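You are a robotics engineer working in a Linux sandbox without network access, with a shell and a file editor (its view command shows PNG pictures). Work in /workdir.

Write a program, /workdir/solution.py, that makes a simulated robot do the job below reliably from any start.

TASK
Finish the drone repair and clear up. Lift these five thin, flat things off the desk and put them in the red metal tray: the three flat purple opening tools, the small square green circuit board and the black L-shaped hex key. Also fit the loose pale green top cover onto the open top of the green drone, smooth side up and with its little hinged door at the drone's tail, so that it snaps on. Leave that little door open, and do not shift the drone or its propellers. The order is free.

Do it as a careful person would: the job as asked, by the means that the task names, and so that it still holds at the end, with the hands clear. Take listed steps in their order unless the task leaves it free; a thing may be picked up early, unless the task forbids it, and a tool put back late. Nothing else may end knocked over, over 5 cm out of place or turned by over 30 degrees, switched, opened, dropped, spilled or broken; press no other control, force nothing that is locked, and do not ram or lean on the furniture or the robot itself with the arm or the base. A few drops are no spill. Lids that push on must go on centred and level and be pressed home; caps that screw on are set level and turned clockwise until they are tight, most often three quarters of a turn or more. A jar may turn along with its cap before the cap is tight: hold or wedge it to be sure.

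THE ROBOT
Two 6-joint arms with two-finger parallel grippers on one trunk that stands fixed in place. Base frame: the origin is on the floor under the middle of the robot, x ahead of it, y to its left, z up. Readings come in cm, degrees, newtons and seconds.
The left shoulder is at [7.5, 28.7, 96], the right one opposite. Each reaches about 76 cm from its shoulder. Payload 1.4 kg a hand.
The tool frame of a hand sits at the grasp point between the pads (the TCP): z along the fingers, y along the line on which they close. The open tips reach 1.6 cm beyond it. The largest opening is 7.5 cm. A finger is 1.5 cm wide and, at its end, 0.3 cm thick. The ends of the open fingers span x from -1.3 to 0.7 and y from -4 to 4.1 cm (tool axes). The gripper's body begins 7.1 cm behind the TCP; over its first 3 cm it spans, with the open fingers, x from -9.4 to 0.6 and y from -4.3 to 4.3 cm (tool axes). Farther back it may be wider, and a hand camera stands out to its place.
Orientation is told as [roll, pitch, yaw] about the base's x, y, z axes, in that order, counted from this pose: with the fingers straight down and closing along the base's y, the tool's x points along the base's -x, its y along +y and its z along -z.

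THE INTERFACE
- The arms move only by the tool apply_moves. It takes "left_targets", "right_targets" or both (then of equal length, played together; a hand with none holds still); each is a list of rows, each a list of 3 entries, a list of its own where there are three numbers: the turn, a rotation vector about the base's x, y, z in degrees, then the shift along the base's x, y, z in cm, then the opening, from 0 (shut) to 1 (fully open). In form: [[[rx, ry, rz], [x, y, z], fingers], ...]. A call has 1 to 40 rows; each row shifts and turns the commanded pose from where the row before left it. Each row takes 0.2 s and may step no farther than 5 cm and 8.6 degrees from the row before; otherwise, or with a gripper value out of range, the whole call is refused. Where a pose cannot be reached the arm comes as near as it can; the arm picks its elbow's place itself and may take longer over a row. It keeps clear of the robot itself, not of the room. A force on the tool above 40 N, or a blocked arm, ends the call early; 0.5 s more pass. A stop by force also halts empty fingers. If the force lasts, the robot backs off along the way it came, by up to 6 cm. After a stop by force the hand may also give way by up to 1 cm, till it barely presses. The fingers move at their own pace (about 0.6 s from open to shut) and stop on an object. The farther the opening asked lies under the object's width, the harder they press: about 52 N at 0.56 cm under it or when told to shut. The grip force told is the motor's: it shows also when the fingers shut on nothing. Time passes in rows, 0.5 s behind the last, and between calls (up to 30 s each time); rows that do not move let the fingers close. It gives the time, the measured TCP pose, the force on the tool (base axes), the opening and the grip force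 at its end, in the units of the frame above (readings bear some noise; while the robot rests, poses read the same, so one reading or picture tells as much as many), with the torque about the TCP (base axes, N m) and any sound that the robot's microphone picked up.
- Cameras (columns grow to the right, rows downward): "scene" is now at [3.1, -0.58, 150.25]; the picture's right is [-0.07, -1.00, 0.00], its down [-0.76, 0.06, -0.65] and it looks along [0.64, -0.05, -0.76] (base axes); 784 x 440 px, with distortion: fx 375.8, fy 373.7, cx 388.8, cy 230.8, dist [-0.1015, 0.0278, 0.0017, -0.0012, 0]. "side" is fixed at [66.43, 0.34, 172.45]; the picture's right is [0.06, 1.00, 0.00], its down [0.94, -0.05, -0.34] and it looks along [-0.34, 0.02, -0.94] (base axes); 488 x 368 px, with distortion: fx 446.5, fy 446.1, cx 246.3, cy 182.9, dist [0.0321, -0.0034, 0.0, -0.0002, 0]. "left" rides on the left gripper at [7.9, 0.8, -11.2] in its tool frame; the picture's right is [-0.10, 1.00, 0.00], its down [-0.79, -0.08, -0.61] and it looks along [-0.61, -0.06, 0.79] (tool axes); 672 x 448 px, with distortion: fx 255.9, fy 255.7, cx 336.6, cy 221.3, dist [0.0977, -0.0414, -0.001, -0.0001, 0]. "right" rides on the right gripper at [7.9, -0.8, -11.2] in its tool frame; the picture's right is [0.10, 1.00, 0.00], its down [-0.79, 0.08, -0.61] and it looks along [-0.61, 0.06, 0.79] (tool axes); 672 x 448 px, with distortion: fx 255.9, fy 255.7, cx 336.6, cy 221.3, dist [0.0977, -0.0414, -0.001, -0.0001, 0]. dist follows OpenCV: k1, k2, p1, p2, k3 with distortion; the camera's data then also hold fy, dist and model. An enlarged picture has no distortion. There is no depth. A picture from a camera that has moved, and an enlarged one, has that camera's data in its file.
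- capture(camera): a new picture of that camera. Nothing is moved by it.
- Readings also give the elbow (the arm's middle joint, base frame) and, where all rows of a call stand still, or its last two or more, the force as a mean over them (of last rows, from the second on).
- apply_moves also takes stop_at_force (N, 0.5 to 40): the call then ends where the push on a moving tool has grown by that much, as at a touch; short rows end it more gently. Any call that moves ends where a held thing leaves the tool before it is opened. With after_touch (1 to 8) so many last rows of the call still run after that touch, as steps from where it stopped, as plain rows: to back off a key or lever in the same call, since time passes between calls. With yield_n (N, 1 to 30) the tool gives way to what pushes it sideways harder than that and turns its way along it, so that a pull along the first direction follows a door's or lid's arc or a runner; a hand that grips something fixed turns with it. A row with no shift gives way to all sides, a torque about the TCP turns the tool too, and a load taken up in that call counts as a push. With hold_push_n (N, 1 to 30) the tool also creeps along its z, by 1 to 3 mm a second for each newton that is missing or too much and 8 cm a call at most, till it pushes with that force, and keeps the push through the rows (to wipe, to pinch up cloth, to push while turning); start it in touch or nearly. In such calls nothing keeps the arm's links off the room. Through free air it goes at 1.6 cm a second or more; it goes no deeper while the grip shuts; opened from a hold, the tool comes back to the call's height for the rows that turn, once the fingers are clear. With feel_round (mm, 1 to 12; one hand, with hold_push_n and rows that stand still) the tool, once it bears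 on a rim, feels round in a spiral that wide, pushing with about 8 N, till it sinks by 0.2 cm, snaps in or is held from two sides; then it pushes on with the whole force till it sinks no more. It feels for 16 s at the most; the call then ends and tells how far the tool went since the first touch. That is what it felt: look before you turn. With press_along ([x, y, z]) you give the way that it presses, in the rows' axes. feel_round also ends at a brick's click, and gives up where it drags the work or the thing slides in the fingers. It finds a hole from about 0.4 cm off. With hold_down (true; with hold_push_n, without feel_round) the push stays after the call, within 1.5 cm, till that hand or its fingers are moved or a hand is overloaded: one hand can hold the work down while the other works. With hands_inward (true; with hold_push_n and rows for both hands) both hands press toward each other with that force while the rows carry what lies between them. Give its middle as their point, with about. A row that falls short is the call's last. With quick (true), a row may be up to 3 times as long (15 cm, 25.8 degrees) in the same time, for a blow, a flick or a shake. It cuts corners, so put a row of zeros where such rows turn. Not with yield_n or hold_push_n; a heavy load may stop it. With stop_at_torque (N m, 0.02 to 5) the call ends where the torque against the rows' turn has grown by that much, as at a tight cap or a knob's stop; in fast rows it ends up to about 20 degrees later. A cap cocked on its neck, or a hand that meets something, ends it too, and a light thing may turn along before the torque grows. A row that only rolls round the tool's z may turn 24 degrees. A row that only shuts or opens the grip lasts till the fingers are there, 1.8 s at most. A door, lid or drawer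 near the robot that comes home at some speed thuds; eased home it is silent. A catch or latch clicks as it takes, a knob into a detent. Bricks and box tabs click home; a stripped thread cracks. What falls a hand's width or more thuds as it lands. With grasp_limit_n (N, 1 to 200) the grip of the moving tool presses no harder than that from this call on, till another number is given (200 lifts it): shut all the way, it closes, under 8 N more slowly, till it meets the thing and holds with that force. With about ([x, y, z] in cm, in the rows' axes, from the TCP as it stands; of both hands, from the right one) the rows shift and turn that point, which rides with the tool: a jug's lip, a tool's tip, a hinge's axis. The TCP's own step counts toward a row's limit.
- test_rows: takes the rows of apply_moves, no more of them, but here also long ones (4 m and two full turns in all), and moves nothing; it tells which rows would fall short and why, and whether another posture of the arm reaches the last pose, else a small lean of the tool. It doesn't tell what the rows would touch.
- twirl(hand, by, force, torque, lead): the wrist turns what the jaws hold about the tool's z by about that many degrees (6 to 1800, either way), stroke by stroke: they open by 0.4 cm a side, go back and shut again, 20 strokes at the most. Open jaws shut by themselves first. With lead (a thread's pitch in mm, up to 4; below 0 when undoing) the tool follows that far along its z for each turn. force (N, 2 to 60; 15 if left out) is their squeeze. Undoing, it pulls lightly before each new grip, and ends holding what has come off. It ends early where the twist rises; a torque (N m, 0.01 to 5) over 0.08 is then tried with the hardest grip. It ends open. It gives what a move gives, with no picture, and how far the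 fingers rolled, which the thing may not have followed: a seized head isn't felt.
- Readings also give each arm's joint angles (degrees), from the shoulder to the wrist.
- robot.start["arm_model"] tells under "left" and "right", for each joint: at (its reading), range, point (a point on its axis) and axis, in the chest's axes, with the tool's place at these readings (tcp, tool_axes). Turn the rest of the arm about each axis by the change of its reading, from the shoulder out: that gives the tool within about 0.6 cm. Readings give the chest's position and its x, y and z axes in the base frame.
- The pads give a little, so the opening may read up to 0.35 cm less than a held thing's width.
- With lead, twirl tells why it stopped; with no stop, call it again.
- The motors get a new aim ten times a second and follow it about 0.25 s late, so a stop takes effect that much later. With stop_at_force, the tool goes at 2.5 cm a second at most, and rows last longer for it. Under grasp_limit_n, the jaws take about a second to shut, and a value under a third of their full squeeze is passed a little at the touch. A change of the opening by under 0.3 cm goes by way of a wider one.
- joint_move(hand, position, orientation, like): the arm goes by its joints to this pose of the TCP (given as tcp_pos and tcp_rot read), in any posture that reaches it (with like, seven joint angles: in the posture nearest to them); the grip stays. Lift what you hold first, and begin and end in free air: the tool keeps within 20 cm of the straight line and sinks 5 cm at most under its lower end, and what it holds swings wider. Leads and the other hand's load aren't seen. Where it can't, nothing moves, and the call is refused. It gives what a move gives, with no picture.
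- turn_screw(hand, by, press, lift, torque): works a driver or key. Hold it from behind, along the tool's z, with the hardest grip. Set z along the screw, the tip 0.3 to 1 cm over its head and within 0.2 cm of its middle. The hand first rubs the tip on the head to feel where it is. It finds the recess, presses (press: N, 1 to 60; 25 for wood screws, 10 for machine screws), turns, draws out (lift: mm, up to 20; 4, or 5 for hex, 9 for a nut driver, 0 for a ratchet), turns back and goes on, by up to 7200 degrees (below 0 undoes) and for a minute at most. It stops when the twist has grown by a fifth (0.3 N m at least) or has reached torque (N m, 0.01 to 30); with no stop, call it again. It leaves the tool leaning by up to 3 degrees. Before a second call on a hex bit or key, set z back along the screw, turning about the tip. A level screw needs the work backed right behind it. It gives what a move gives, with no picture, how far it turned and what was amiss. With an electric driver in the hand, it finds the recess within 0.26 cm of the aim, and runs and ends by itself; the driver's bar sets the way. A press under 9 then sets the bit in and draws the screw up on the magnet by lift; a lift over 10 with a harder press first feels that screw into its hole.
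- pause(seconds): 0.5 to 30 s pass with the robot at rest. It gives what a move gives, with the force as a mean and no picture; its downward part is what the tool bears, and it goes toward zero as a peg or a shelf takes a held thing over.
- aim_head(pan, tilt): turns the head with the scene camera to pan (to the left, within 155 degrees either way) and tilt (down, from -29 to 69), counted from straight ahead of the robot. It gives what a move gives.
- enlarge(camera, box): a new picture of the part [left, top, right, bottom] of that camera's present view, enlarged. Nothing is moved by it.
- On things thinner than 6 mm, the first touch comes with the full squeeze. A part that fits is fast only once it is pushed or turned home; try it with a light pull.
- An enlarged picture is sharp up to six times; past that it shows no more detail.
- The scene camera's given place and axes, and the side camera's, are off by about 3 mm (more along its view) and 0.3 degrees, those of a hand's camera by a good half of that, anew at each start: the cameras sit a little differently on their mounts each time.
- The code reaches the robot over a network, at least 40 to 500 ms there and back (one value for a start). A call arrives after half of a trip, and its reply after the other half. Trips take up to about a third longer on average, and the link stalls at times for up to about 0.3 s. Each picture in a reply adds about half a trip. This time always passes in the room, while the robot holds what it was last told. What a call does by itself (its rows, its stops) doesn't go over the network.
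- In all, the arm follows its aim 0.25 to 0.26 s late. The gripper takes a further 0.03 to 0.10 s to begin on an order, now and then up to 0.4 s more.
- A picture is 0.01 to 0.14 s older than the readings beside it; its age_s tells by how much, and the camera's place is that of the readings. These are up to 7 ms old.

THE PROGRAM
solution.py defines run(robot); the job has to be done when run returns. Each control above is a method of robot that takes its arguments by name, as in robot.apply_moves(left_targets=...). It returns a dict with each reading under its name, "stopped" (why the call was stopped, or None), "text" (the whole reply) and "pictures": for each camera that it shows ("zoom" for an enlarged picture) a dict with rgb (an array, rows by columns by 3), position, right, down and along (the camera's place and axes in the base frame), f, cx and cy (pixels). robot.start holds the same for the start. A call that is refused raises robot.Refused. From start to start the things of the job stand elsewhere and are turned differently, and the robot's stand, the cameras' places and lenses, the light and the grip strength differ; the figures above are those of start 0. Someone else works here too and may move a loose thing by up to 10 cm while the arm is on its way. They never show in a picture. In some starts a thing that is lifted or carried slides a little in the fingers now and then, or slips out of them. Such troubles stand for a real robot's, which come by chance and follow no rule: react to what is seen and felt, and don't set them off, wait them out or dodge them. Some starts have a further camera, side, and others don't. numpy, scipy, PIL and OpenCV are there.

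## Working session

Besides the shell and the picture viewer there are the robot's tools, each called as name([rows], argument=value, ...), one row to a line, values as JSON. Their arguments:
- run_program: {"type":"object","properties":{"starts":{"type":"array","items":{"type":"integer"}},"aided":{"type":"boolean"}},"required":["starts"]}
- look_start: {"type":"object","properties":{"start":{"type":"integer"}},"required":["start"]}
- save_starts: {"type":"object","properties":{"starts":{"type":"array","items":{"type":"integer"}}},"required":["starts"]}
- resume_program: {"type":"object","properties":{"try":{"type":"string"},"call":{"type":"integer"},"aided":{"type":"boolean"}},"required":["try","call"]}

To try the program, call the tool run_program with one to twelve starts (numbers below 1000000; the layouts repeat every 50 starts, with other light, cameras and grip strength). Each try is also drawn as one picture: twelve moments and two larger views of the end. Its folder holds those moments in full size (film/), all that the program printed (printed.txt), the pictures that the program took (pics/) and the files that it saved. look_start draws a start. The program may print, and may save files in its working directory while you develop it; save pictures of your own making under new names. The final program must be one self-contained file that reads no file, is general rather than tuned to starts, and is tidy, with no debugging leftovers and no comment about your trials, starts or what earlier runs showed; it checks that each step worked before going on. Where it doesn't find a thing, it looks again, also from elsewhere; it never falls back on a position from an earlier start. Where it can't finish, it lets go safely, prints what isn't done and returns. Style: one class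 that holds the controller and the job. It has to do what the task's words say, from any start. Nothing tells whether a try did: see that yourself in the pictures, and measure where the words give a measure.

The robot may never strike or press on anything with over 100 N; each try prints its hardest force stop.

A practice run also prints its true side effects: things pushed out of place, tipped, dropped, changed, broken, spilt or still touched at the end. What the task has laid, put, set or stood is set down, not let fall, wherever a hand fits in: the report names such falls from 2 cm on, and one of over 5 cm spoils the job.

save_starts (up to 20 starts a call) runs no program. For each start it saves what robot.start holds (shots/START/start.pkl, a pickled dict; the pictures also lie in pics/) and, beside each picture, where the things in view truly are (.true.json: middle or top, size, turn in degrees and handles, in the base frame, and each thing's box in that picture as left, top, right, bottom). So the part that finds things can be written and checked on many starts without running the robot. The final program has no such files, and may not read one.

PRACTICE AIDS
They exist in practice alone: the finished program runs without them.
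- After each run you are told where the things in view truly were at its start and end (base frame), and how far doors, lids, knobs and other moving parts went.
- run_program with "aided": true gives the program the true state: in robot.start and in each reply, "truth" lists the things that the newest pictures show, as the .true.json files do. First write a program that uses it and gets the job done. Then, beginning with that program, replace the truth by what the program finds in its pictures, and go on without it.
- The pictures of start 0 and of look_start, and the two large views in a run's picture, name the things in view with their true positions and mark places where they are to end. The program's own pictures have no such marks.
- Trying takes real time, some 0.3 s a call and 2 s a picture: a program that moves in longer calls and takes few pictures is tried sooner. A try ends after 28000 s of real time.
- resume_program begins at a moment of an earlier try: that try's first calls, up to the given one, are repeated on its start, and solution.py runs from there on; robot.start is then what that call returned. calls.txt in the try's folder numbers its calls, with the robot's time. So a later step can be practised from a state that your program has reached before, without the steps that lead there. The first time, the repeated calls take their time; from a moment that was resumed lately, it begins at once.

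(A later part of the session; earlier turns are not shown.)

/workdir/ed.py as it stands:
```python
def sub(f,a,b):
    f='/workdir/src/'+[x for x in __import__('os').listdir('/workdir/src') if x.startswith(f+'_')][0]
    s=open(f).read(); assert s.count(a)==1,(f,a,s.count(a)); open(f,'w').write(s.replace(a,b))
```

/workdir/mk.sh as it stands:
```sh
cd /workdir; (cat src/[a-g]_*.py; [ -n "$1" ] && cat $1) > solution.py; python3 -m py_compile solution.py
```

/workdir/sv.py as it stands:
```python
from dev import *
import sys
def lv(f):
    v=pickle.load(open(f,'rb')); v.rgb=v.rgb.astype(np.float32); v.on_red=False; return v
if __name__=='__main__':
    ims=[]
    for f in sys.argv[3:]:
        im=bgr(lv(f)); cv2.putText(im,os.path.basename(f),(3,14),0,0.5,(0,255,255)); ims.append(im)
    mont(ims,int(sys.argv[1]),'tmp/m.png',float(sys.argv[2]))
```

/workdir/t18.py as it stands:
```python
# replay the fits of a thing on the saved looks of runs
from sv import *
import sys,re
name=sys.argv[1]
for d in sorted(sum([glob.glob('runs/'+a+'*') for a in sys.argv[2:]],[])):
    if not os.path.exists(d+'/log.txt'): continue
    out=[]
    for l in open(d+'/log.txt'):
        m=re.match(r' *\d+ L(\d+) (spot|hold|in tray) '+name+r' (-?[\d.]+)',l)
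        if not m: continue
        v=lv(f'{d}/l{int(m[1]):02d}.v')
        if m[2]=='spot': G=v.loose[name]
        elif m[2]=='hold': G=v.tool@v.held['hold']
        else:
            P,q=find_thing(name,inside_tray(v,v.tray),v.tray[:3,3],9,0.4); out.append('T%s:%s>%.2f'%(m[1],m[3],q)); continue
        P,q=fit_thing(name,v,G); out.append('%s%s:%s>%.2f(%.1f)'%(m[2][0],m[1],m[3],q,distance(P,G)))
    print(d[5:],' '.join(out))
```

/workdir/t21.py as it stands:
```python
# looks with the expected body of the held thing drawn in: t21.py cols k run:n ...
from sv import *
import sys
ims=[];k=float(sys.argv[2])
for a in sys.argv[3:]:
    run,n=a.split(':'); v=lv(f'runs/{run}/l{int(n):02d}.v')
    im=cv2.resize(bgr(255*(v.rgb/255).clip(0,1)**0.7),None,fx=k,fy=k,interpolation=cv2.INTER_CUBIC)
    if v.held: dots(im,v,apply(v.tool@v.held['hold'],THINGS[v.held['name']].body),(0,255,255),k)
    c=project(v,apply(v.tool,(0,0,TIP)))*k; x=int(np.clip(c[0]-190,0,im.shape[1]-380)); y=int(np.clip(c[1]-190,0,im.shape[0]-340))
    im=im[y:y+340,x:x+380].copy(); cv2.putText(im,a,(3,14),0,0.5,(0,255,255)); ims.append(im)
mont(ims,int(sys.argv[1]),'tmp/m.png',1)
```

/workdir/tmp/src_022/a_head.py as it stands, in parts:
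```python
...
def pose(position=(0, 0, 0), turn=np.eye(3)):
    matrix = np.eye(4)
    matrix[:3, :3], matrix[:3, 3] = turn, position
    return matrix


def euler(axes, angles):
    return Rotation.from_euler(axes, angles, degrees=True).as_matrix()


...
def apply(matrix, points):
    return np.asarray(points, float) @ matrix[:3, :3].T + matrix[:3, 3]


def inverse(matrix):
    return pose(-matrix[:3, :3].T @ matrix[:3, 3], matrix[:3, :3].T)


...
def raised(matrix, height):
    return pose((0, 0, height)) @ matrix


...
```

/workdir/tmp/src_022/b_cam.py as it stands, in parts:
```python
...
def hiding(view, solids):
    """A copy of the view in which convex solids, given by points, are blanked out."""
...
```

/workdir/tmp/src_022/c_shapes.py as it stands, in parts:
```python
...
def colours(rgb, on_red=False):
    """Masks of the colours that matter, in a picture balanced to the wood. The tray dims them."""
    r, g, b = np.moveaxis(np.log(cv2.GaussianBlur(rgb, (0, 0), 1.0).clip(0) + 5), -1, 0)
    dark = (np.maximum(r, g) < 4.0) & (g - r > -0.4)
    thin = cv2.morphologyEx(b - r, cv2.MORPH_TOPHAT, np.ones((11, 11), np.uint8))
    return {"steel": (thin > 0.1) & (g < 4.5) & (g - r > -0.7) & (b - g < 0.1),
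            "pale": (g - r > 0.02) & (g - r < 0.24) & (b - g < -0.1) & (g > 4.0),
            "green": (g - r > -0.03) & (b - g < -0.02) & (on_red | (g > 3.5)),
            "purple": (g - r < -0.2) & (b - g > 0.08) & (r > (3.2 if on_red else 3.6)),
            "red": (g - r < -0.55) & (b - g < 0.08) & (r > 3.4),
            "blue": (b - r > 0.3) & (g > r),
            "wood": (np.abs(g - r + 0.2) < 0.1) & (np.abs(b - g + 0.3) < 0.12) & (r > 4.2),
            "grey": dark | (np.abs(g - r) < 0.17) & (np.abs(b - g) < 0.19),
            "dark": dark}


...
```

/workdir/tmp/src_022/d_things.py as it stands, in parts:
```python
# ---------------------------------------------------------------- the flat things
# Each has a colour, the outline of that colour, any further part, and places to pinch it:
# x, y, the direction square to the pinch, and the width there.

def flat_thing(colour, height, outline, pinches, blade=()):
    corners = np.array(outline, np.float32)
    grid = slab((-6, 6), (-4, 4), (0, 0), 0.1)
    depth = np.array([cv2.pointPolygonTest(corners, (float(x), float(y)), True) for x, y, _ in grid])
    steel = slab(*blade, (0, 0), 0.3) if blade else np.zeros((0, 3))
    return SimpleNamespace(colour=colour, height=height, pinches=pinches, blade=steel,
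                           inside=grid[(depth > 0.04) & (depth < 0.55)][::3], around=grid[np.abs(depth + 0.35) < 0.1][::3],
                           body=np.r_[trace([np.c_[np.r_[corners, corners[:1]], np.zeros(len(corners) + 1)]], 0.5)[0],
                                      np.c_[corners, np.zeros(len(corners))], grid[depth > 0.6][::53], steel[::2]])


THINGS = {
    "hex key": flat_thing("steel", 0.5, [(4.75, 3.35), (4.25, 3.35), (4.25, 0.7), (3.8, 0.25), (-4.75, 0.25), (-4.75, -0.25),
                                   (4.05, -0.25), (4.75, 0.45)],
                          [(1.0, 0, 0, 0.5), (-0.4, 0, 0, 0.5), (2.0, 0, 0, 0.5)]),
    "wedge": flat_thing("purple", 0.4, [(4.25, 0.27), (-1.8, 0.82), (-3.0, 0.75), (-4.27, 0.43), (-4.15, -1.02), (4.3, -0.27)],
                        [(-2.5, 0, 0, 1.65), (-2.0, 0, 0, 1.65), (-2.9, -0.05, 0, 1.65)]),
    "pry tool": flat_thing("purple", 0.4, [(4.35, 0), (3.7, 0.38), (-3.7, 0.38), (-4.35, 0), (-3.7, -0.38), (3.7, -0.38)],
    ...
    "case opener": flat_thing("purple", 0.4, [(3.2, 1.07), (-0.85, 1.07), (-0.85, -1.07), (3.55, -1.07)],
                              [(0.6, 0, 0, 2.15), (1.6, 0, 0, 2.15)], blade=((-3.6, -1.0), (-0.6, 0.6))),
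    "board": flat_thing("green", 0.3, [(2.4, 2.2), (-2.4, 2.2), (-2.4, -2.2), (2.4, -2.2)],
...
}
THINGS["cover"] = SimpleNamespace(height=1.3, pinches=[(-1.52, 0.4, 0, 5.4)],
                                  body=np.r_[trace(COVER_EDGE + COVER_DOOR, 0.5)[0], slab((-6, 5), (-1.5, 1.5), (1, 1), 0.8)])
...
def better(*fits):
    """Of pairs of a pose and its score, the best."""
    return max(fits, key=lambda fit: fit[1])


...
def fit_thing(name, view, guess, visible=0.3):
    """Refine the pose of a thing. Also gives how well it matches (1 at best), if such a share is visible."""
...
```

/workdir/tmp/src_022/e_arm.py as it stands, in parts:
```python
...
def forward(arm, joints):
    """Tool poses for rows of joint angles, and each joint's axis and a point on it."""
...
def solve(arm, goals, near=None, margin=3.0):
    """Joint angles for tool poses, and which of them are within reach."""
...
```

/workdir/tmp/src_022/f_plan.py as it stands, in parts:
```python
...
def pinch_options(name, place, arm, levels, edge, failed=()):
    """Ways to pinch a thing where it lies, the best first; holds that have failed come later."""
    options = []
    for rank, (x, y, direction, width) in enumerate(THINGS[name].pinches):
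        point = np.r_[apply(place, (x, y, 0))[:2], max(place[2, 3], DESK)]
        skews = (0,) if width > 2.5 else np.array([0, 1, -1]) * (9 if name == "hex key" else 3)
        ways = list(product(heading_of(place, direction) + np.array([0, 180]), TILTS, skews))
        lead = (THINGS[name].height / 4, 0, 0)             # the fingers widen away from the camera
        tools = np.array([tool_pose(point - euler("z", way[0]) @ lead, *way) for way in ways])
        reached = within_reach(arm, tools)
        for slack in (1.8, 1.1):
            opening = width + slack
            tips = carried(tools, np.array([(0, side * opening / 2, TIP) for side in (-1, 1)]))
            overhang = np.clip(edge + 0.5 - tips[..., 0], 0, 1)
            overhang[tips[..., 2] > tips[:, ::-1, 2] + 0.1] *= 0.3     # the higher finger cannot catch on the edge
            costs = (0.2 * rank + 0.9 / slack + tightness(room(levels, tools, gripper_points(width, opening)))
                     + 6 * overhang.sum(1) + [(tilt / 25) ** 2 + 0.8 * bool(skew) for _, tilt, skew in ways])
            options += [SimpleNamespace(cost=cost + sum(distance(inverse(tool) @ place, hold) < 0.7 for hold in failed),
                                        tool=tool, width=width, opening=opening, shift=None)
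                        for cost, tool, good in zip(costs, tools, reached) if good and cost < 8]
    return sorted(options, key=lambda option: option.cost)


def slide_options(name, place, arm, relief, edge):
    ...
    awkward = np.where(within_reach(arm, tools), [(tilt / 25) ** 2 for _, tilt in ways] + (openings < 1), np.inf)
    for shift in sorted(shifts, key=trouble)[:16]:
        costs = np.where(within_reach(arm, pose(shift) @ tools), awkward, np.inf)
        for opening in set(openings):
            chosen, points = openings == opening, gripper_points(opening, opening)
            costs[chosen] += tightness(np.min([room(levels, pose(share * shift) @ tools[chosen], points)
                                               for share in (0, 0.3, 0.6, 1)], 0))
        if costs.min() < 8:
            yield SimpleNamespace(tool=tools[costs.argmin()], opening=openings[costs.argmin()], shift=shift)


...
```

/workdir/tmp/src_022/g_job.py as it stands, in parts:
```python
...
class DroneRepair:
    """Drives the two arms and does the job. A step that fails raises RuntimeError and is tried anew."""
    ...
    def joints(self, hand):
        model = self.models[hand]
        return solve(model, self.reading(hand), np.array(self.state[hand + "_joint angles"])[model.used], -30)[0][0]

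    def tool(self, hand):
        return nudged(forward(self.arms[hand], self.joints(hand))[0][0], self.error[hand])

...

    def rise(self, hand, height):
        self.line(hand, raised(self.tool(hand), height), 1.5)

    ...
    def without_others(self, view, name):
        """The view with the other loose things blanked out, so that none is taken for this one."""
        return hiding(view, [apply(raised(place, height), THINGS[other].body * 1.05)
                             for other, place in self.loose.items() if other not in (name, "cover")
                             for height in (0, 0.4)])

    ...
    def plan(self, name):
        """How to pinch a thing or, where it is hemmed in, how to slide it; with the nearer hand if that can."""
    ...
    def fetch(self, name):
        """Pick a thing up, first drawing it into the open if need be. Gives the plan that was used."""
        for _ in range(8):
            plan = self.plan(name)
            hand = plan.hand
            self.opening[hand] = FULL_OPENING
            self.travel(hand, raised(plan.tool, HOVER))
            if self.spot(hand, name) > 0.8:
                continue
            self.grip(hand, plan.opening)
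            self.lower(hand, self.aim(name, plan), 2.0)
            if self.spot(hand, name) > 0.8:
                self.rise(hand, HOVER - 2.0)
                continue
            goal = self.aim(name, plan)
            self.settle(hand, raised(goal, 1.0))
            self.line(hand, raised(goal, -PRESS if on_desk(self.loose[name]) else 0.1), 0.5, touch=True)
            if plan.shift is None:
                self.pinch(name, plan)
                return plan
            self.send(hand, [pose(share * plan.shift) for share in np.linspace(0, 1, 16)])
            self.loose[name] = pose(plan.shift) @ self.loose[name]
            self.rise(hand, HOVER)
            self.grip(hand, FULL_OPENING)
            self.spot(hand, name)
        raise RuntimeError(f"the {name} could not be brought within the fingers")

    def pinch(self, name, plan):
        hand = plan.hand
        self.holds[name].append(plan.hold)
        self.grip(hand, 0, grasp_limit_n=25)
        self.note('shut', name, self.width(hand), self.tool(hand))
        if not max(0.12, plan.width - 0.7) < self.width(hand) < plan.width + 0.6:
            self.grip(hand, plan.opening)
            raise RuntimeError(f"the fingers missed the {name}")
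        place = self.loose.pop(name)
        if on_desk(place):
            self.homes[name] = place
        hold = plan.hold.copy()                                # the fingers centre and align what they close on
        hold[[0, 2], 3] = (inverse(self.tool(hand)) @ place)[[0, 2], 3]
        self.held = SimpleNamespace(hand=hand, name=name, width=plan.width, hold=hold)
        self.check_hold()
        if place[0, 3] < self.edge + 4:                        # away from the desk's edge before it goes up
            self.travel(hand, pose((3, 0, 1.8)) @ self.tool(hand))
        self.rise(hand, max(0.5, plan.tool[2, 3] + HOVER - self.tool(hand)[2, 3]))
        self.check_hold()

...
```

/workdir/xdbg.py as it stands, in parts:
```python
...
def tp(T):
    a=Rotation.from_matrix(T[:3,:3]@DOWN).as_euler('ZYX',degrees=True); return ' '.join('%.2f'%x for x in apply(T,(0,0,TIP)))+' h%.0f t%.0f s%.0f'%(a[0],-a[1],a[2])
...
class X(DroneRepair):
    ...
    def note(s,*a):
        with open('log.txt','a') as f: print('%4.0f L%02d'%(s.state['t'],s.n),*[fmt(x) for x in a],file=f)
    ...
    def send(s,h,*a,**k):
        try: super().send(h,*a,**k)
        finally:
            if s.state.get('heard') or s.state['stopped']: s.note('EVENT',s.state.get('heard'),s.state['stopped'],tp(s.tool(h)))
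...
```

```bash
cd /workdir && python3 - <<'E'
from ed import sub
sub('c','''"purple": (g - r < -0.2) & (b - g > 0.08) & (r > (3.2 if on_red else 3.6)),''','''"purple": (r - g > 0.13) & (b - g > 0.1 * (r - g)) & (r > (3.2 if on_red else 3.5)),''')
sub('d','''# Each has a colour, the outline of that colour, any further part, and places to pinch it:
# x, y, the direction square to the pinch, and the width there.

def flat_thing(colour, height, outline, pinches, blade=()):''','''# Each has a colour, the outline of that colour, any further part, how skewed a pinch it bears,
# and places to pinch it: x, y, the direction square to the pinch, and the width there.

def flat_thing(colour, height, outline, pinches, skew=0, blade=()):''')
sub('d',"pinches=pinches, blade=steel,","pinches=pinches, skew=skew, blade=steel,")
sub('d',"(2.0, 0, 0, 0.5)]),","(2.0, 0, 0, 0.5)], skew=9),")
sub('d',"(-2.9, -0.05, 0, 1.65)]),","(-2.9, -0.05, 0, 1.65)], skew=3),")
sub('d',"(1.6, 0, 0, 2.15)], blade","(1.6, 0, 0, 2.15)], skew=3, blade")
sub('d',"SimpleNamespace(height=1.3, pinches","SimpleNamespace(height=1.3, skew=0, pinches")
sub('f','''        skews = (0,) if width > 2.5 else np.array([0, 1, -1]) * (9 if name == "hex key" else 3)
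''','''        skews = {0, THINGS[name].skew, -THINGS[name].skew}
''')
sub('f','''            yield SimpleNamespace(tool=tools[costs.argmin()], opening=openings[costs.argmin()], shift=shift)
''','''            behind = pose(-0.25 * shift / np.linalg.norm(shift))       # tips that slip off then push it along
            yield SimpleNamespace(tool=behind @ tools[costs.argmin()], opening=openings[costs.argmin()], shift=shift)
''')
sub('g','''            self.send(hand, [pose(share * plan.shift) for share in np.linspace(0, 1, 16)])
            self.loose[name] = pose(plan.shift) @ self.loose[name]
''','''            self.loose[name] = pose(self.drag(hand, plan.shift)) @ self.loose[name]
''')
sub('g','''    def rise(self, hand, height):''','''    def drag(self, hand, shift):
        """Move along the desk, keeping up the push on it. Gives how far the hand went."""
        start = self.tool(hand)[:3, 3]
        command, done = forward(self.models[hand], self.joints(hand) + self.lag[hand])[0][0], np.zeros(3)
        for _ in range(3):
            rest = shift - done
            if rest @ shift < 0.4 * np.linalg.norm(shift):
                break
            self.send(hand, [pose(share * rest) for share in np.linspace(0, 1, 3 + int(1.5 * np.linalg.norm(rest)))])
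            command, done = pose(rest) @ command, (self.tool(hand)[:3, 3] - start) * (1, 1, 0)
        self.lag[hand] = solve(self.models[hand], command, self.joints(hand), -30)[0][0] - self.joints(hand)
        return done

    def rise(self, hand, height):''')
sub('g','''        self.holds[name].append(plan.hold)
''','''        self.holds[name].append(plan.hold)
        self.note('touch', name, self.tool(hand))
''')
E
cat >> xdbg.py <<'E'
def _drag(s,h,shift):
    a=s.tool(h); d=DroneRepair.drag(s,h,shift); s.note('drag',shift,d,tp(a),'->',tp(s.tool(h)),'lag',s.lag[h]); return d
X.drag=_drag
E
sh mk.sh xdbg.py; for n in "case opener" "wedge" "pry tool"; do python3 t18.py "$n" 022_start12 022_start13 2>&1 | cut -c1-400; done
```

```text
022_start12 s10:0.74>0.92(0.1) s11:0.29>0.87(0.1) s66:0.83>0.94(0.1) s67:0.49>1.00(0.0) s85:0.91>0.95(0.1) s86:0.93>0.97(0.0) h87:1.03>1.07(0.3) h88:1.01>1.03(0.1) h89:0.70>0.82(0.6) h90:0.51>0.48(0.2) T91:0.74>0.77
022_start13 s27:0.91>0.95(0.1) s28:0.88>0.93(0.0) h29:0.77>0.79(0.2) h30:0.74>0.77(0.2) h31:0.40>0.63(2.1) h32:0.62>0.63(1.7) T33:0.59>0.71
022_start12 s19:0.81>0.81(0.0) s20:0.74>0.75(0.1) s21:0.83>0.85(2.2) s22:0.83>0.85(0.1) s23:0.76>0.78(0.2) s24:0.90>0.91(2.1) s25:0.91>0.93(0.1) s26:0.84>0.85(0.2) s27:0.93>0.93(1.9) s28:0.97>0.97(0.1) s29:0.92>0.94(0.2) s30:1.00>0.92(2.2) s31:1.00>1.00(0.1) s32:0.91>0.92(0.1) s33:0.97>0.98(1.3) s34:0.98>0.98(0.1) s35:0.91>0.92(0.4) s36:0.95>0.96(1.9) s37:0.93>0.93(0.2) s38:0.83>0.86(0.2) s39:0.93
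022_start13 s09:0.98>-0.00(0.0) s10:0.96>0.97(0.1) s11:0.94>0.95(0.1) s12:0.96>-0.00(0.2) s13:0.96>0.97(0.2) s14:0.96>0.97(0.0) h15:0.94>1.01(0.4) h16:1.06>1.08(0.1) h17:0.68>0.77(0.3) h18:0.66>0.80(0.1) T19:0.92>0.92
022_start12 s06:0.94>0.95(0.1) s07:0.98>0.98(0.1) h08:0.37>0.38(0.4) h09:0.37>0.40(0.5) s59:0.94>0.95(0.1) s60:0.95>0.96(0.0) h61:0.93>0.93(0.2) h62:0.93>0.93(0.0) h63:0.93>0.93(0.3) h64:0.92>0.92(0.1) T65:0.93>0.95
022_start13 s20:0.94>0.95(0.1) s21:0.94>0.95(0.0) h22:0.92>0.92(0.4) h23:0.92>0.92(0.2) h24:0.79>0.80(0.4) h25:0.90>0.90(0.3) T26:0.94>0.93
```

```bash
cd /workdir && grep "L\(29\|3[0-3]\)" runs/022_start13/log.txt | cut -c1-120; python3 t21.py 4 1.4 022_start13:30 022_start13:31 022_start13:32 022_start13:33
```

```text
 255 L29 hold case opener 0.77 [-0.04 0.16 -0.00 | -0.0 0.0 0.7]
 258 L30 hold case opener 0.74 [-0.03 -0.12 -0.00 | -0.0 -0.0 2.8]
 264 L31 hold case opener 0.40 [0.56 0.55 -0.01 | -0.0 0.0 2.4]
 264 L31 tray 0.81 [-0.08 -0.02 -0.02 | 0.0 -0.1 0.4]
 264 L31 berth 3.25 [44.67 -3.84 77.82 | 180.0 10.0 143.0]
 273 L32 hold case opener 0.62 [2.01 -0.68 0.00 | 0.0 0.0 -5.9]
 273 L32 tray 0.71 [-0.00 0.03 0.01 | -0.0 0.0 -0.4]
 280 L33 in tray case opener 0.59 [-0.56 -0.21 -0.68 | -0.1 0.0 -9.9]
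 280 L33 plan board right 40.27 -37.57 75.00 h31 t-0 s0 op6.2 cost 1.0/5.6 -> 42.70 -3.73 76.50 h15 t-0 s0
```

View /workdir/tmp/m.png

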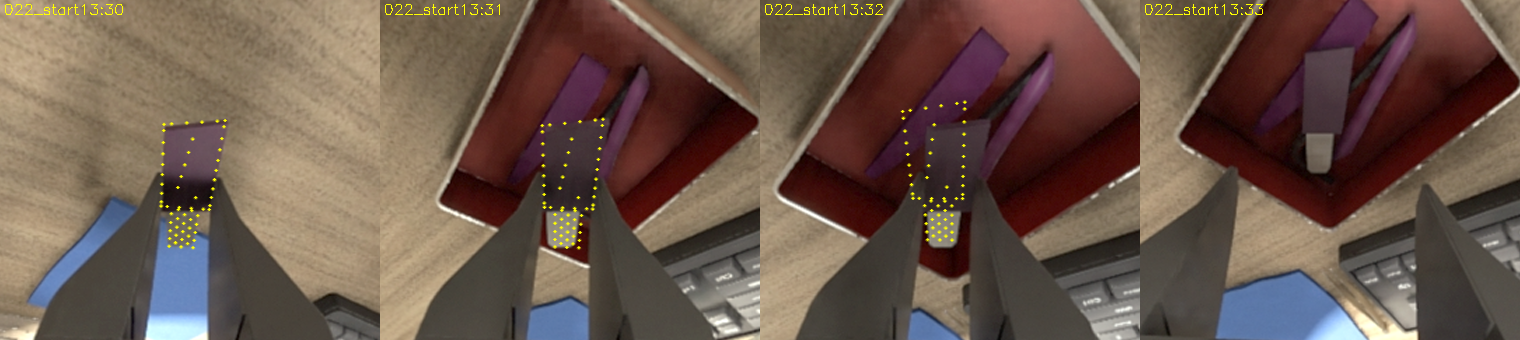

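```bash
cd /workdir && python3 - <<'E'
from ed import sub
sub('g','''        """The view with the other loose things blanked out, so that none is taken for this one."""
        return hiding(view, [apply(raised(place, height), THINGS[other].body * 1.05)
                             for other, place in self.loose.items() if other not in (name, "cover")
                             for height in (0, 0.4)])
''','''        """The view with the other flat things blanked out, so that none is taken for this one."""
        places = {**self.loose, **{other: self.tray @ place for other, place in self.stowed.items()}}
        return hiding(view, [apply(raised(place, height), THINGS[other].body * 1.05)
                             for other, place in places.items() if other not in (name, "cover") for height in (0, 0.4)])
''')
sub('g','''        place, score = fit_thing(held.name, view, tool @ held.hold)
        if score < 0.5:
            slips = [pose((along, 0, 0), euler("y", droop)) for along in (-0.8, 0, 0.8) for droop in (-10, 0, 10)]
            fits = [fit_thing(held.name, view, tool @ slip @ held.hold) for slip in slips]
            place, score = better((place, score), *[fit for fit in fits if fit[1] > score + 0.2])
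        self.note('hold', held.name, score, inverse(tool @ held.hold) @ place)
        if score > 0.4:
            held.hold''','''        alone = view if held.name == "cover" else self.without_others(view, held.name)
        place, score = fit_thing(held.name, alone, tool @ held.hold)
        if score < 0.5:
            slips = [pose((along, 0, 0), euler("y", droop)) for along in (-0.8, 0, 0.8) for droop in (-10, 0, 10)]
            fits = [fit_thing(held.name, alone, tool @ slip @ held.hold) for slip in slips]
            place, score = better((place, score), *[fit for fit in fits if fit[1] > score + 0.2])
        self.note('hold', held.name, score, inverse(tool @ held.hold) @ place)
        if score > (0.4 if held.name == "cover" else 0.6):
            held.hold''')
E
sh mk.sh xdbg.py
```

```text
(no output)
```

run_program(starts=[12,16,17,18,19,21])

```text
start 12: the program ran to its end; ended at 1396 s after 643 calls; force stops 0; side effects: none; picture: runs/023_start12/film.png
truly, at the start (base frame, cm): hex key middle [42.1, -15.6, 75.2], turned -9.0 degrees; red battery tray top [47.2, 2.9, 75.2], turned -159.0 degrees; wide opening wedge middle [43.7, -6.0, 75.2], turned 90.0 degrees; pry tool middle [57.4, -14.1, 75.2], turned 171.0 degrees; steel case opener middle [53.9, -18.1, 75.2], turned 13.0 degrees; spare motor board middle [53.9, -32.4, 75.1], turned 160.0 degrees; camera drone middle [40.1, 19.2, 77.0], turned -97.0 degrees; rear right first propeller blade middle [33.7, 10.6, 78.0], turned to 0.0 degrees (shut 0.0, open 360.0); rear right second propeller blade middle [30.5, 7.7, 78.0], turned to -0.0 degrees (shut 0.0, open 360.0); rear right motor middle [31.0, 11.0, 77.4], turned to 0.0 degrees (shut 0.0, open 360.0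); rear right drone arm middle [32.5, 12.9, 76.5], turned to 0.0 degrees (shut 0.0, open 100.0); front right motor middle [43.7, 10.2, 79.5], turned to 0.0 degrees (shut 0.0, open 360.0); front right second propeller blade middle [43.9, 7.1, 80.1], turned to -0.0 degrees (shut 0.0, open 360.0); front right drone arm middle [43.3, 11.6, 78.1], turned to 0.0 degrees (shut 0.0, open 100.0); front right first propeller blade middle [46.2, 10.5, 80.1], turned to -0.0 degrees (shut 0.0, open 360.0); chipped propeller blade middle [30.9, 26.4, 78.1], turned to -0.0 degrees (shut 0.0, open 360.0)
truly, at the end (base frame, cm): hex key middle [44.7, 2.7, 75.4], turned 67.0 degrees; red battery tray top [47.2, 2.9, 75.2], turned -159.0 degrees; wide opening wedge middle [46.8, 1.4, 76.1], turned 80.0 degrees; pry tool middle [60.9, -11.9, 75.2], turned 165.0 degrees; steel case opener middle [48.7, 2.4, 75.3], turned 167.0 degrees; spare motor board middle [48.4, 2.0, 75.7], turned -90.0 degrees; camera drone middle [40.4, 19.1, 77.0], turned -96.0 degrees; chipped propeller blade middle [31.1, 26.2, 78.1], turned to -0.1 degrees (shut 0.0, open 360.0); rear left first propeller blade middle [33.1, 26.2, 78.0], turned to 0.0 degrees (shut 0.0, open 360.0); rear left drone arm middle [33.6, 26.8, 76.5], turned to 0.0 degrees (shut 0.0, open 100.0); battery door middle [34.2, 19.9, 79.5], turned to 0.1 degrees (shut 75.0, open 0.0); screw of the front left first propeller blade middle [45.5, 28.2, 80.1], turned -100.0 degrees; front left first propeller blade middle [43.9, 26.1, 80.0], turned to 0.0 degrees (shut 0.0, open 360.0); front left motor middle [45.3, 27.8, 79.5], turned to 0.0 degrees (shut 0.0, open 360.0); front left second propeller blade middle [43.7, 25.1, 80.2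], turned to 0.0 degrees (shut 0.0, open 360.0); screw of the front left second propeller blade middle [45.7, 27.2, 80.3], turned -100.0 degrees
truly, parts that move: rear right first propeller blade turns from 0 (shut) to 360 (open) degrees: 0 at the start, 0 to 0 on the way, 0 at the end; rear right second propeller blade turns from 0 (shut) to 360 (open) degrees: -0 at the start, -0 to -0 on the way, -0 at the end; rear right motor turns from 0 (shut) to 360 (open) degrees: 0 at the start, 0 to 0 on the way, 0 at the end; rear right drone arm turns from 0 (shut) to 100 (open) degrees: 0 at the start, 0 to 0 on the way, 0 at the end; front right motor turns from 0 (shut) to 360 (open) degrees: 0 at the start, 0 to 0 on the way, -0 at the end; front right second propeller blade turns from 0 (shut) to 360 (open) degrees: -0 at the start, -1 to -0 on the way, -1 at the end; front right drone arm turns from 0 (shut) to 100 (open) degrees: 0 at the start, 0 to 0 on the way, 0 at the end; front right first propeller blade turns from 0 (shut) to 360 (open) degrees: -0 at the start, -0 to -0 on the way, -0 at the end
Setback: the pry tool could not be brought within the fingers
Setback: the pry tool is no longer where it was
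Setback: the pry tool is no longer where it was
Setback: the pry tool is no longer where it was
Setback: the pry tool is no longer where it was
Setback: the pry tool is no longer where it was
Not done: the pry tool is not in the tray.
snapped True t 1390.6 cpu 356

start 16: the program ran to its end; ended at 112 s after 182 calls; force stops 0; side effects: none; picture: runs/023_start16/film.png
truly, at the start (base frame, cm): hex key middle [34.0, -18.0, 75.2], turned 90.0 degrees; red battery tray top [41.5, -2.8, 75.2], turned 90.0 degrees; wide opening wedge middle [42.4, -16.8, 75.2], turned 178.0 degrees; pry tool middle [48.6, -14.0, 75.2], turned -28.0 degrees; steel case opener middle [49.7, -22.6, 75.2], turned -49.0 degrees; spare motor board middle [40.5, -35.2, 75.1], turned -78.0 degrees; camera drone middle [40.3, 12.0, 77.0], turned -152.0 degrees; front right second propeller blade middle [32.5, 2.0, 80.1], turned to -0.0 degrees (shut 0.0, open 360.0); front right motor middle [34.9, 4.0, 79.5], turned to 0.0 degrees (shut 0.0, open 360.0); front right first propeller blade middle [36.6, 2.0, 80.1], turned to -0.0 degrees (shut 0.0, open 360.0); rear right first propeller blade middle [29.6, 12.4, 78.0], turned to 0.0 degrees (shut 0.0, open 360.0); rear right second propeller blade middle [25.3, 13.4, 78.0], turned to -0.0 degrees (shut 0.0, open 360.0); front right drone arm middle [35.9, 5.1, 78.1], turned to 0.0 degrees (shut 0.0, open 100.0); rear right motor middle [28.4, 14.8, 77.4], turned to 0.0 degrees (shut 0.0, open 360.0); rear right drone arm middle [30.8, 14.8, 76.5], turned to 0.0 degrees (shut 0.0, open 100.0); drone camera middle [43.8, 6.6, 77.1], turned to 0.0 degrees (shut 0.0, open -85.0)
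truly, at the end (base frame, cm): hex key middle [34.0, -18.0, 75.2], turned 90.0 degrees; red battery tray top [41.5, -2.8, 75.2], turned 90.0 degrees; wide opening wedge middle [42.4, -16.8, 75.2], turned 178.0 degrees; pry tool middle [48.6, -14.0, 75.2], turned -28.0 degrees; steel case opener middle [49.7, -22.6, 75.2], turned -49.0 degrees; spare motor board middle [40.5, -35.2, 75.1], turned -78.0 degrees; camera drone middle [40.3, 12.0, 77.0], turned -152.0 degrees; battery door middle [42.1, 37.4, 76.5], turned to 0.0 degrees (shut 75.0, open 0.0); drone top cover middle [42.4, 30.4, 75.6], turned -180.0 degrees; chipped propeller blade middle [41.0, 23.7, 78.1], turned to -0.0 degrees (shut 0.0, open 360.0); rear left first propeller blade middle [42.1, 22.1, 78.0], turned to 0.0 degrees (shut 0.0, open 360.0); rear right motor middle [28.4, 14.8, 77.4], turned to 0.0 degrees (shut 0.0, open 360.0); rear left motor middle [44.0, 24.0, 77.4], turned to 0.0 degrees (shut 0.0, open 360.0); screw of the rear left first propeller blade middle [44.6, 23.6, 78.1], turned -156.0 degrees; rear right second propeller blade middle [25.3, 13.4, 78.0], turned to -0.0 degrees (shut 0.0, open 360.0); rear left drone arm middle [42.9, 21.9, 76.5], turned to 0.0 degrees (shut 0.0, open 100.0)
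truly, parts that move: front right second propeller blade turns from 0 (shut) to 360 (open) degrees: -0 at the start, -0 to -0 on the way, -0 at the end; front right motor turns from 0 (shut) to 360 (open) degrees: 0 at the start, 0 to 0 on the way, 0 at the end; front right first propeller blade turns from 0 (shut) to 360 (open) degrees: -0 at the start, -0 to -0 on the way, -0 at the end; rear right first propeller blade turns from 0 (shut) to 360 (open) degrees: 0 at the start, 0 to 0 on the way, 0 at the end; rear right second propeller blade turns from 0 (shut) to 360 (open) degrees: -0 at the start, -0 to -0 on the way, -0 at the end; front right drone arm turns from 0 (shut) to 100 (open) degrees: 0 at the start, 0 to 0 on the way, 0 at the end; rear right motor turns from 0 (shut) to 360 (open) degrees: 0 at the start, 0 to 0 on the way, 0 at the end; rear right drone arm turns from 0 (shut) to 100 (open) degrees: 0 at the start, 0 to 0 on the way, 0 at the end
Setback: the tray is not in sight
Setback: the tray is not in sight
Setback: the tray is not in sight
Setback: the tray is not in sight
Setback: the tray is not in sight
Setback: the tray is not in sight
Setback: the tray is not in sight
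Setback: the tray is not in sight
Setback: the tray is not in sight
Setback: the tray is not in sight
Setback: the tray is not in sight
Setback: the tray is not in sight
Setback: the tray is not in sight
Setback: the tray is not in sight
Setback: the tray is not in sight
Setback: the tray is not in sight
Setback: the tray is not in sight
Setback: the tray is not in sight
Not done: the hex key is not in the tray.
Not done: the wedge is not in the tray.
Not done: the pry tool is not in the tray.
Not done: the case opener is not in the tray.
Not done: the board is not in the tray.
Not done: the cover is not on the drone.
snapped False t 110.8 cpu 64

start 17: the program ran to its end; ended at 663 s after 319 calls; force stops 0; side effects: none; picture: runs/023_start17/film.png
truly, at the start (base frame, cm): hex key middle [39.0, -23.0, 75.2], turned 90.0 degrees; red battery tray top [52.2, -6.9, 75.2], turned 8.0 degrees; wide opening wedge middle [43.7, -16.0, 75.2], turned 90.0 degrees; pry tool middle [55.4, -16.9, 75.2], turned -94.0 degrees; steel case opener middle [41.0, -34.3, 75.2], turned 173.0 degrees; spare motor board middle [49.5, -32.7, 75.1], turned -149.0 degrees; camera drone middle [39.2, 9.5, 77.0], turned -176.0 degrees; front right second propeller blade middle [28.0, 3.4, 80.1], turned to -0.0 degrees (shut 0.0, open 360.0); front right first propeller blade middle [31.8, 1.8, 80.1], turned to -0.0 degrees (shut 0.0, open 360.0); front right motor middle [31.0, 4.2, 79.5], turned to 0.0 degrees (shut 0.0, open 360.0); front right drone arm middle [32.4, 4.9, 78.1], turned to 0.0 degrees (shut 0.0, open 100.0); rear right first propeller blade middle [29.5, 14.1, 78.0], turned to 0.0 degrees (shut 0.0, open 360.0); rear right second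 propeller blade middle [26.0, 16.7, 78.0], turned to -0.0 degrees (shut 0.0, open 360.0); rear right motor middle [29.3, 16.8, 77.4], turned to 0.0 degrees (shut 0.0, open 360.0); rear right drone arm middle [31.5, 15.8, 76.5], turned to 0.0 degrees (shut 0.0, open 100.0); drone camera middle [40.2, 3.1, 77.1], turned to 0.0 degrees (shut 0.0, open -85.0)
truly, at the end (base frame, cm): hex key middle [53.2, -6.2, 75.4], turned -77.0 degrees; red battery tray top [52.2, -6.9, 75.2], turned 7.0 degrees; wide opening wedge middle [53.0, -7.4, 75.8], turned 123.0 degrees; pry tool middle [53.6, -9.4, 75.8], turned -52.0 degrees; steel case opener middle [52.2, -4.9, 75.8], turned -66.0 degrees; spare motor board middle [53.5, -8.9, 76.1], turned -28.0 degrees; camera drone middle [39.4, 9.4, 77.0], turned -176.0 degrees; rear right second propeller blade middle [26.3, 16.8, 78.0], turned to 0.4 degrees (shut 0.0, open 360.0); rear right motor middle [29.6, 16.8, 77.4], turned to -0.1 degrees (shut 0.0, open 360.0); rear right first propeller blade middle [29.7, 14.1, 78.0], turned to -1.1 degrees (shut 0.0, open 360.0); rear right drone arm middle [31.8, 15.8, 76.5], turned to 0.0 degrees (shut 0.0, open 100.0); battery door middle [39.0, 15.6, 79.5], turned to 0.1 degrees (shut 75.0, open 0.0); chipped propeller blade middle [44.8, 19.8, 78.1], turned to -0.1 degrees (shut 0.0, open 360.0); rear left first propeller blade middle [45.1, 17.9, 78.0], turned to -0.9 degrees (shut 0.0, open 360.0); screw of the chipped propeller blade middle [47.3, 19.0, 78.2], turned 180.0 degrees
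truly, parts that move: front right second propeller blade turns from 0 (shut) to 360 (open) degrees: -0 at the start, -0 to -0 on the way, -0 at the end; front right first propeller blade turns from 0 (shut) to 360 (open) degrees: -0 at the start, -0 to -0 on the way, -0 at the end; front right motor turns from 0 (shut) to 360 (open) degrees: 0 at the start, 0 to 0.2 on the way, 0.2 at the end; front right drone arm turns from 0 (shut) to 100 (open) degrees: 0 at the start, 0 to 0.1 on the way, 0.1 at the end; rear right first propeller blade turns from 0 (shut) to 360 (open) degrees: 0 at the start, -1.1 to 0 on the way, -1.1 at the end; rear right second propeller blade turns from 0 (shut) to 360 (open) degrees: -0 at the start, -0 to 0.4 on the way, 0.4 at the end; rear right motor turns from 0 (shut) to 360 (open) degrees: 0 at the start, -0.1 to 0 on the way, -0.1 at the end; rear right drone arm turns from 0 (shut) to 100 (open) degrees: 0 at the start, 0 to 0 on the way, 0 at the end
Setback: the cover has not snapped on
Done: the five things are in the tray and the cover is on the drone.
snapped True t 662.9 cpu 168

start 18: the program ran to its end; ended at 421 s after 223 calls; force stops 0; side effects: none; picture: runs/023_start18/film.png
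truly, at the start (base frame, cm): hex key middle [40.1, -18.3, 75.2], turned -88.0 degrees; red battery tray top [48.0, -1.5, 75.2], turned 15.0 degrees; wide opening wedge middle [47.1, -16.5, 75.2], turned -47.0 degrees; pry tool middle [57.7, -19.8, 75.2], turned 6.0 degrees; steel case opener middle [43.7, -28.3, 75.2], turned -73.0 degrees; spare motor board middle [52.4, -26.5, 75.1], turned 102.0 degrees; camera drone middle [43.3, 14.3, 77.0], turned 2.0 degrees; front left first propeller blade middle [35.9, 16.8, 80.0], turned to 0.0 degrees (shut 0.0, open 360.0); front left motor middle [34.0, 17.9, 79.5], turned to -0.0 degrees (shut 0.0, open 360.0); front left second propeller blade middle [36.8, 16.7, 80.2], turned to 0.0 degrees (shut 0.0, open 360.0); rear left motor middle [34.8, 5.0, 77.4], turned to 0.0 degrees (shut 0.0, open 360.0); rear left first propeller blade middle [37.4, 6.0, 78.0], turned to 0.0 degrees (shut 0.0, open 360.0); chipped propeller blade middle [37.7, 4.0, 78.1], turned to -0.0 degrees (shut 0.0, open 360.0); front left drone arm middle [35.4, 17.5, 78.1], turned to 0.0 degrees (shut 0.0, open 100.0); rear left drone arm middle [36.7, 6.4, 76.5], turned to 0.0 degrees (shut 0.0, open 100.0); drone camera middle [42.5, 20.7, 77.1], turned to 0.0 degrees (shut 0.0, open -85.0)
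truly, at the end (base frame, cm): hex key middle [49.1, -1.1, 75.4], turned -69.0 degrees; red battery tray top [48.0, -1.5, 75.2], turned 15.0 degrees; wide opening wedge middle [46.7, 1.2, 75.9], turned 108.0 degrees; pry tool middle [47.6, -1.3, 76.3], turned 158.0 degrees; steel case opener middle [51.1, -0.7, 75.3], turned -166.0 degrees; spare motor board middle [46.1, -2.0, 75.8], turned 124.0 degrees; camera drone middle [43.3, 14.5, 77.0], turned 2.0 degrees; screw of the front left first propeller blade middle [33.6, 18.2, 80.1], turned -1.0 degrees; screw of the front left second propeller blade middle [34.6, 18.5, 80.3], turned -1.0 degrees; front left motor middle [34.1, 18.1, 79.5], turned to -0.0 degrees (shut 0.0, open 360.0); front left first propeller blade middle [35.9, 17.0, 80.0], turned to 0.3 degrees (shut 0.0, open 360.0); front left drone arm middle [35.4, 17.7, 78.1], turned to 0.0 degrees (shut 0.0, open 100.0); front left second propeller blade middle [36.9, 16.9, 80.2], turned to 0.4 degrees (shut 0.0, open 360.0); drone camera middle [42.5, 20.9, 77.1], turned to 0.0 degrees (shut 0.0, open -85.0); drone top cover middle [42.9, 15.3, 79.0], turned 2.0 degrees; front right first propeller blade middle [51.0, 21.9, 80.1], turned to -0.4 degrees (shut 0.0, open 360.0)
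truly, parts that move: front left first propeller blade turns from 0 (shut) to 360 (open) degrees: 0 at the start, 0 to 0.3 on the way, 0.3 at the end; front left motor turns from 0 (shut) to 360 (open) degrees: -0 at the start, -0 to -0 on the way, -0 at the end; front left second propeller blade turns from 0 (shut) to 360 (open) degrees: 0 at the start, 0 to 0.4 on the way, 0.4 at the end; rear left motor turns from 0 (shut) to 360 (open) degrees: 0 at the start, 0 to 0 on the way, 0 at the end; rear left first propeller blade turns from 0 (shut) to 360 (open) degrees: 0 at the start, 0 to 0 on the way, 0 at the end; chipped propeller blade turns from 0 (shut) to 360 (open) degrees: -0 at the start, -0 to -0 on the way, -0 at the end; front left drone arm turns from 0 (shut) to 100 (open) degrees: 0 at the start, 0 to 0 on the way, 0 at the end; rear left drone arm turns from 0 (shut) to 100 (open) degrees: 0 at the start, 0 to 0 on the way, 0 at the end
Done: the five things are in the tray and the cover is on the drone.
snapped True t 420.6 cpu 136

start 19: the program ran to its end; ended at 558 s after 277 calls; force stops 0; side effects: none; picture: runs/023_start19/film.png
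truly, at the start (base frame, cm): hex key middle [35.9, -27.7, 75.2], turned -4.0 degrees; red battery tray top [44.5, -3.8, 75.2], turned 13.0 degrees; wide opening wedge middle [36.7, -17.2, 75.2], turned 132.0 degrees; pry tool middle [45.8, -19.2, 75.2], turned 13.0 degrees; steel case opener middle [32.6, -35.5, 75.2], turned 38.0 degrees; spare motor board middle [48.4, -27.2, 75.1], turned -90.0 degrees; camera drone middle [45.5, 11.5, 77.0], turned -94.0 degrees; rear right second propeller blade middle [36.4, -0.5, 78.0], turned to -0.1 degrees (shut 0.0, open 360.0); rear right motor middle [36.8, 2.8, 77.4], turned to 0.3 degrees (shut 0.0, open 360.0); rear right first propeller blade middle [39.5, 2.8, 78.0], turned to 4.8 degrees (shut 0.0, open 360.0); rear right drone arm middle [38.2, 4.8, 76.5], turned to 0.0 degrees (shut 0.0, open 100.0); chipped propeller blade middle [35.9, 18.2, 78.1], turned to -0.0 degrees (shut 0.0, open 360.0); rear left first propeller blade middle [37.9, 18.3, 78.0], turned to 0.0 degrees (shut 0.0, open 360.0); red battery tray middle [44.5, -3.8, 76.7], turned 13.0 degrees; front right motor middle [49.5, 2.7, 79.5], turned to 0.0 degrees (shut 0.0, open 360.0); front right second propeller blade middle [49.9, -0.5, 80.1], turned to -0.0 degrees (shut 0.0, open 360.0)
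truly, at the end (base frame, cm): hex key middle [44.5, -3.9, 75.4], turned -68.0 degrees; red battery tray top [44.5, -3.8, 75.2], turned 13.0 degrees; wide opening wedge middle [44.8, -3.1, 75.3], turned 24.0 degrees; pry tool middle [43.0, -4.0, 75.9], turned -11.0 degrees; steel case opener middle [45.8, -2.5, 75.6], turned 174.0 degrees; spare motor board middle [43.4, -4.4, 76.2], turned -83.0 degrees; camera drone middle [45.7, 11.4, 77.0], turned -94.0 degrees; chipped propeller blade middle [36.2, 18.2, 78.1], turned to -0.2 degrees (shut 0.0, open 360.0); rear left first propeller blade middle [38.1, 18.3, 78.0], turned to -0.3 degrees (shut 0.0, open 360.0); rear left drone arm middle [38.7, 18.9, 76.5], turned to 0.0 degrees (shut 0.0, open 100.0); battery door middle [39.6, 11.9, 79.5], turned to 0.1 degrees (shut 75.0, open 0.0); screw of the front left first propeller blade middle [50.5, 20.7, 80.1], turned -91.0 degrees; front left motor middle [50.4, 20.2, 79.5], turned to 7.0 degrees (shut 0.0, open 360.0); front left first propeller blade middle [49.2, 18.4, 80.0], turned to -0.7 degrees (shut 0.0, open 360.0); screw of the front left second propeller blade middle [50.8, 19.7, 80.3], turned -91.0 degrees; front left second propeller blade middle [49.2, 17.4, 80.2], turned to 0.2 degrees (shut 0.0, open 360.0)
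truly, parts that move: rear right second propeller blade turns from 0 (shut) to 360 (open) degrees: -0.1 at the start, -0.6 to -0.1 on the way, -0.6 at the end; rear right motor turns from 0 (shut) to 360 (open) degrees: 0.3 at the start, 0.3 to 0.3 on the way, 0.3 at the end; rear right first propeller blade turns from 0 (shut) to 360 (open) degrees: 4.8 at the start, 4.8 to 4.8 on the way, 4.8 at the end; rear right drone arm turns from 0 (shut) to 100 (open) degrees: 0 at the start, 0 to 0 on the way, 0 at the end; chipped propeller blade turns from 0 (shut) to 360 (open) degrees: -0 at the start, -0.2 to -0 on the way, -0.2 at the end; rear left first propeller blade turns from 0 (shut) to 360 (open) degrees: 0 at the start, -0.3 to 0 on the way, -0.3 at the end; front right motor turns from 0 (shut) to 360 (open) degrees: 0 at the start, -0.1 to 0 on the way, -0.1 at the end; front right second propeller blade turns from 0 (shut) to 360 (open) degrees: -0 at the start, -1.1 to -0 on the way, -1.1 at the end
Setback: the cover has not snapped on
Setback: the cover is nowhere to be seen
Done: the five things are in the tray and the cover is on the drone.
snapped True t 558.3 cpu 179

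start 21: the program ran to its end; ended at 545 s after 265 calls; force stops 0; side effects: none; picture: runs/023_start21/film.png
truly, at the start (base frame, cm): hex key middle [41.7, -20.3, 75.2], turned 99.0 degrees; red battery tray top [58.3, -2.1, 75.2], turned -8.0 degrees; wide opening wedge middle [54.7, -27.5, 75.2], turned 179.0 degrees; pry tool middle [59.7, -16.8, 75.2], turned 157.0 degrees; steel case opener middle [47.2, -7.6, 75.2], turned -100.0 degrees; spare motor board middle [49.1, -29.7, 75.1], turned -16.0 degrees; camera drone middle [52.3, 12.3, 77.0], turned -69.0 degrees; chipped propeller blade middle [40.8, 14.4, 78.1], turned to -0.0 degrees (shut 0.0, open 360.0); rear left first propeller blade middle [42.5, 15.3, 78.0], turned to 0.0 degrees (shut 0.0, open 360.0); rear left motor middle [40.8, 17.4, 77.4], turned to 0.0 degrees (shut 0.0, open 360.0); rear left drone arm middle [42.7, 16.1, 76.5], turned to 0.0 degrees (shut 0.0, open 100.0); rear right motor middle [48.0, 0.8, 77.4], turned to 0.0 degrees (shut 0.0, open 360.0); rear right drone arm middle [48.4, 3.2, 76.5], turned to 0.0 degrees (shut 0.0, open 100.0); rear right second propeller blade middle [49.0, -2.4, 78.0], turned to -0.0 degrees (shut 0.0, open 360.0); rear right first propeller blade middle [50.6, 1.7, 78.0], turned to 0.0 degrees (shut 0.0, open 360.0); front left second propeller blade middle [52.5, 19.2, 80.2], turned to 0.0 degrees (shut 0.0, open 360.0)
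truly, at the end (base frame, cm): hex key middle [56.1, -0.9, 75.4], turned 38.0 degrees; red battery tray top [58.3, -2.1, 75.2], turned -8.0 degrees; wide opening wedge middle [59.4, -2.9, 76.2], turned -45.0 degrees; pry tool middle [57.5, -2.2, 76.1], turned 160.0 degrees; steel case opener middle [58.5, -4.3, 75.3], turned -65.0 degrees; spare motor board middle [58.8, -2.2, 75.8], turned -97.0 degrees; camera drone middle [52.5, 12.5, 77.0], turned -71.0 degrees; rear left motor middle [41.2, 17.8, 77.4], turned to -0.2 degrees (shut 0.0, open 360.0); chipped propeller blade middle [41.0, 14.8, 78.1], turned to -0.1 degrees (shut 0.0, open 360.0); rear left first propeller blade middle [42.8, 15.7, 78.0], turned to -0.5 degrees (shut 0.0, open 360.0); rear left drone arm middle [43.1, 16.5, 76.5], turned to 0.0 degrees (shut 0.0, open 100.0)
truly, parts that move: chipped propeller blade turns from 0 (shut) to 360 (open) degrees: -0 at the start, -0.1 to -0 on the way, -0.1 at the end; rear left first propeller blade turns from 0 (shut) to 360 (open) degrees: 0 at the start, -0.5 to 0 on the way, -0.5 at the end; rear left motor turns from 0 (shut) to 360 (open) degrees: 0 at the start, -0.2 to 0 on the way, -0.2 at the end; rear left drone arm turns from 0 (shut) to 100 (open) degrees: 0 at the start, 0 to 0 on the way, 0 at the end; rear right motor turns from 0 (shut) to 360 (open) degrees: 0 at the start, -0.1 to 0 on the way, -0.1 at the end; rear right drone arm turns from 0 (shut) to 100 (open) degrees: 0 at the start, 0 to 0 on the way, 0 at the end; rear right second propeller blade turns from 0 (shut) to 360 (open) degrees: -0 at the start, -0 to 0.1 on the way, 0.1 at the end; rear right first propeller blade turns from 0 (shut) to 360 (open) degrees: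 0 at the start, -0.6 to 0 on the way, -0.6 at the end
Setback: the right arm stopped in row 5 (right hand): the held thing left the tool; the commanded pose is now the measured one
Done: the five things are in the tray and the cover is on the drone.
snapped True t 545.1 cpu 154
```

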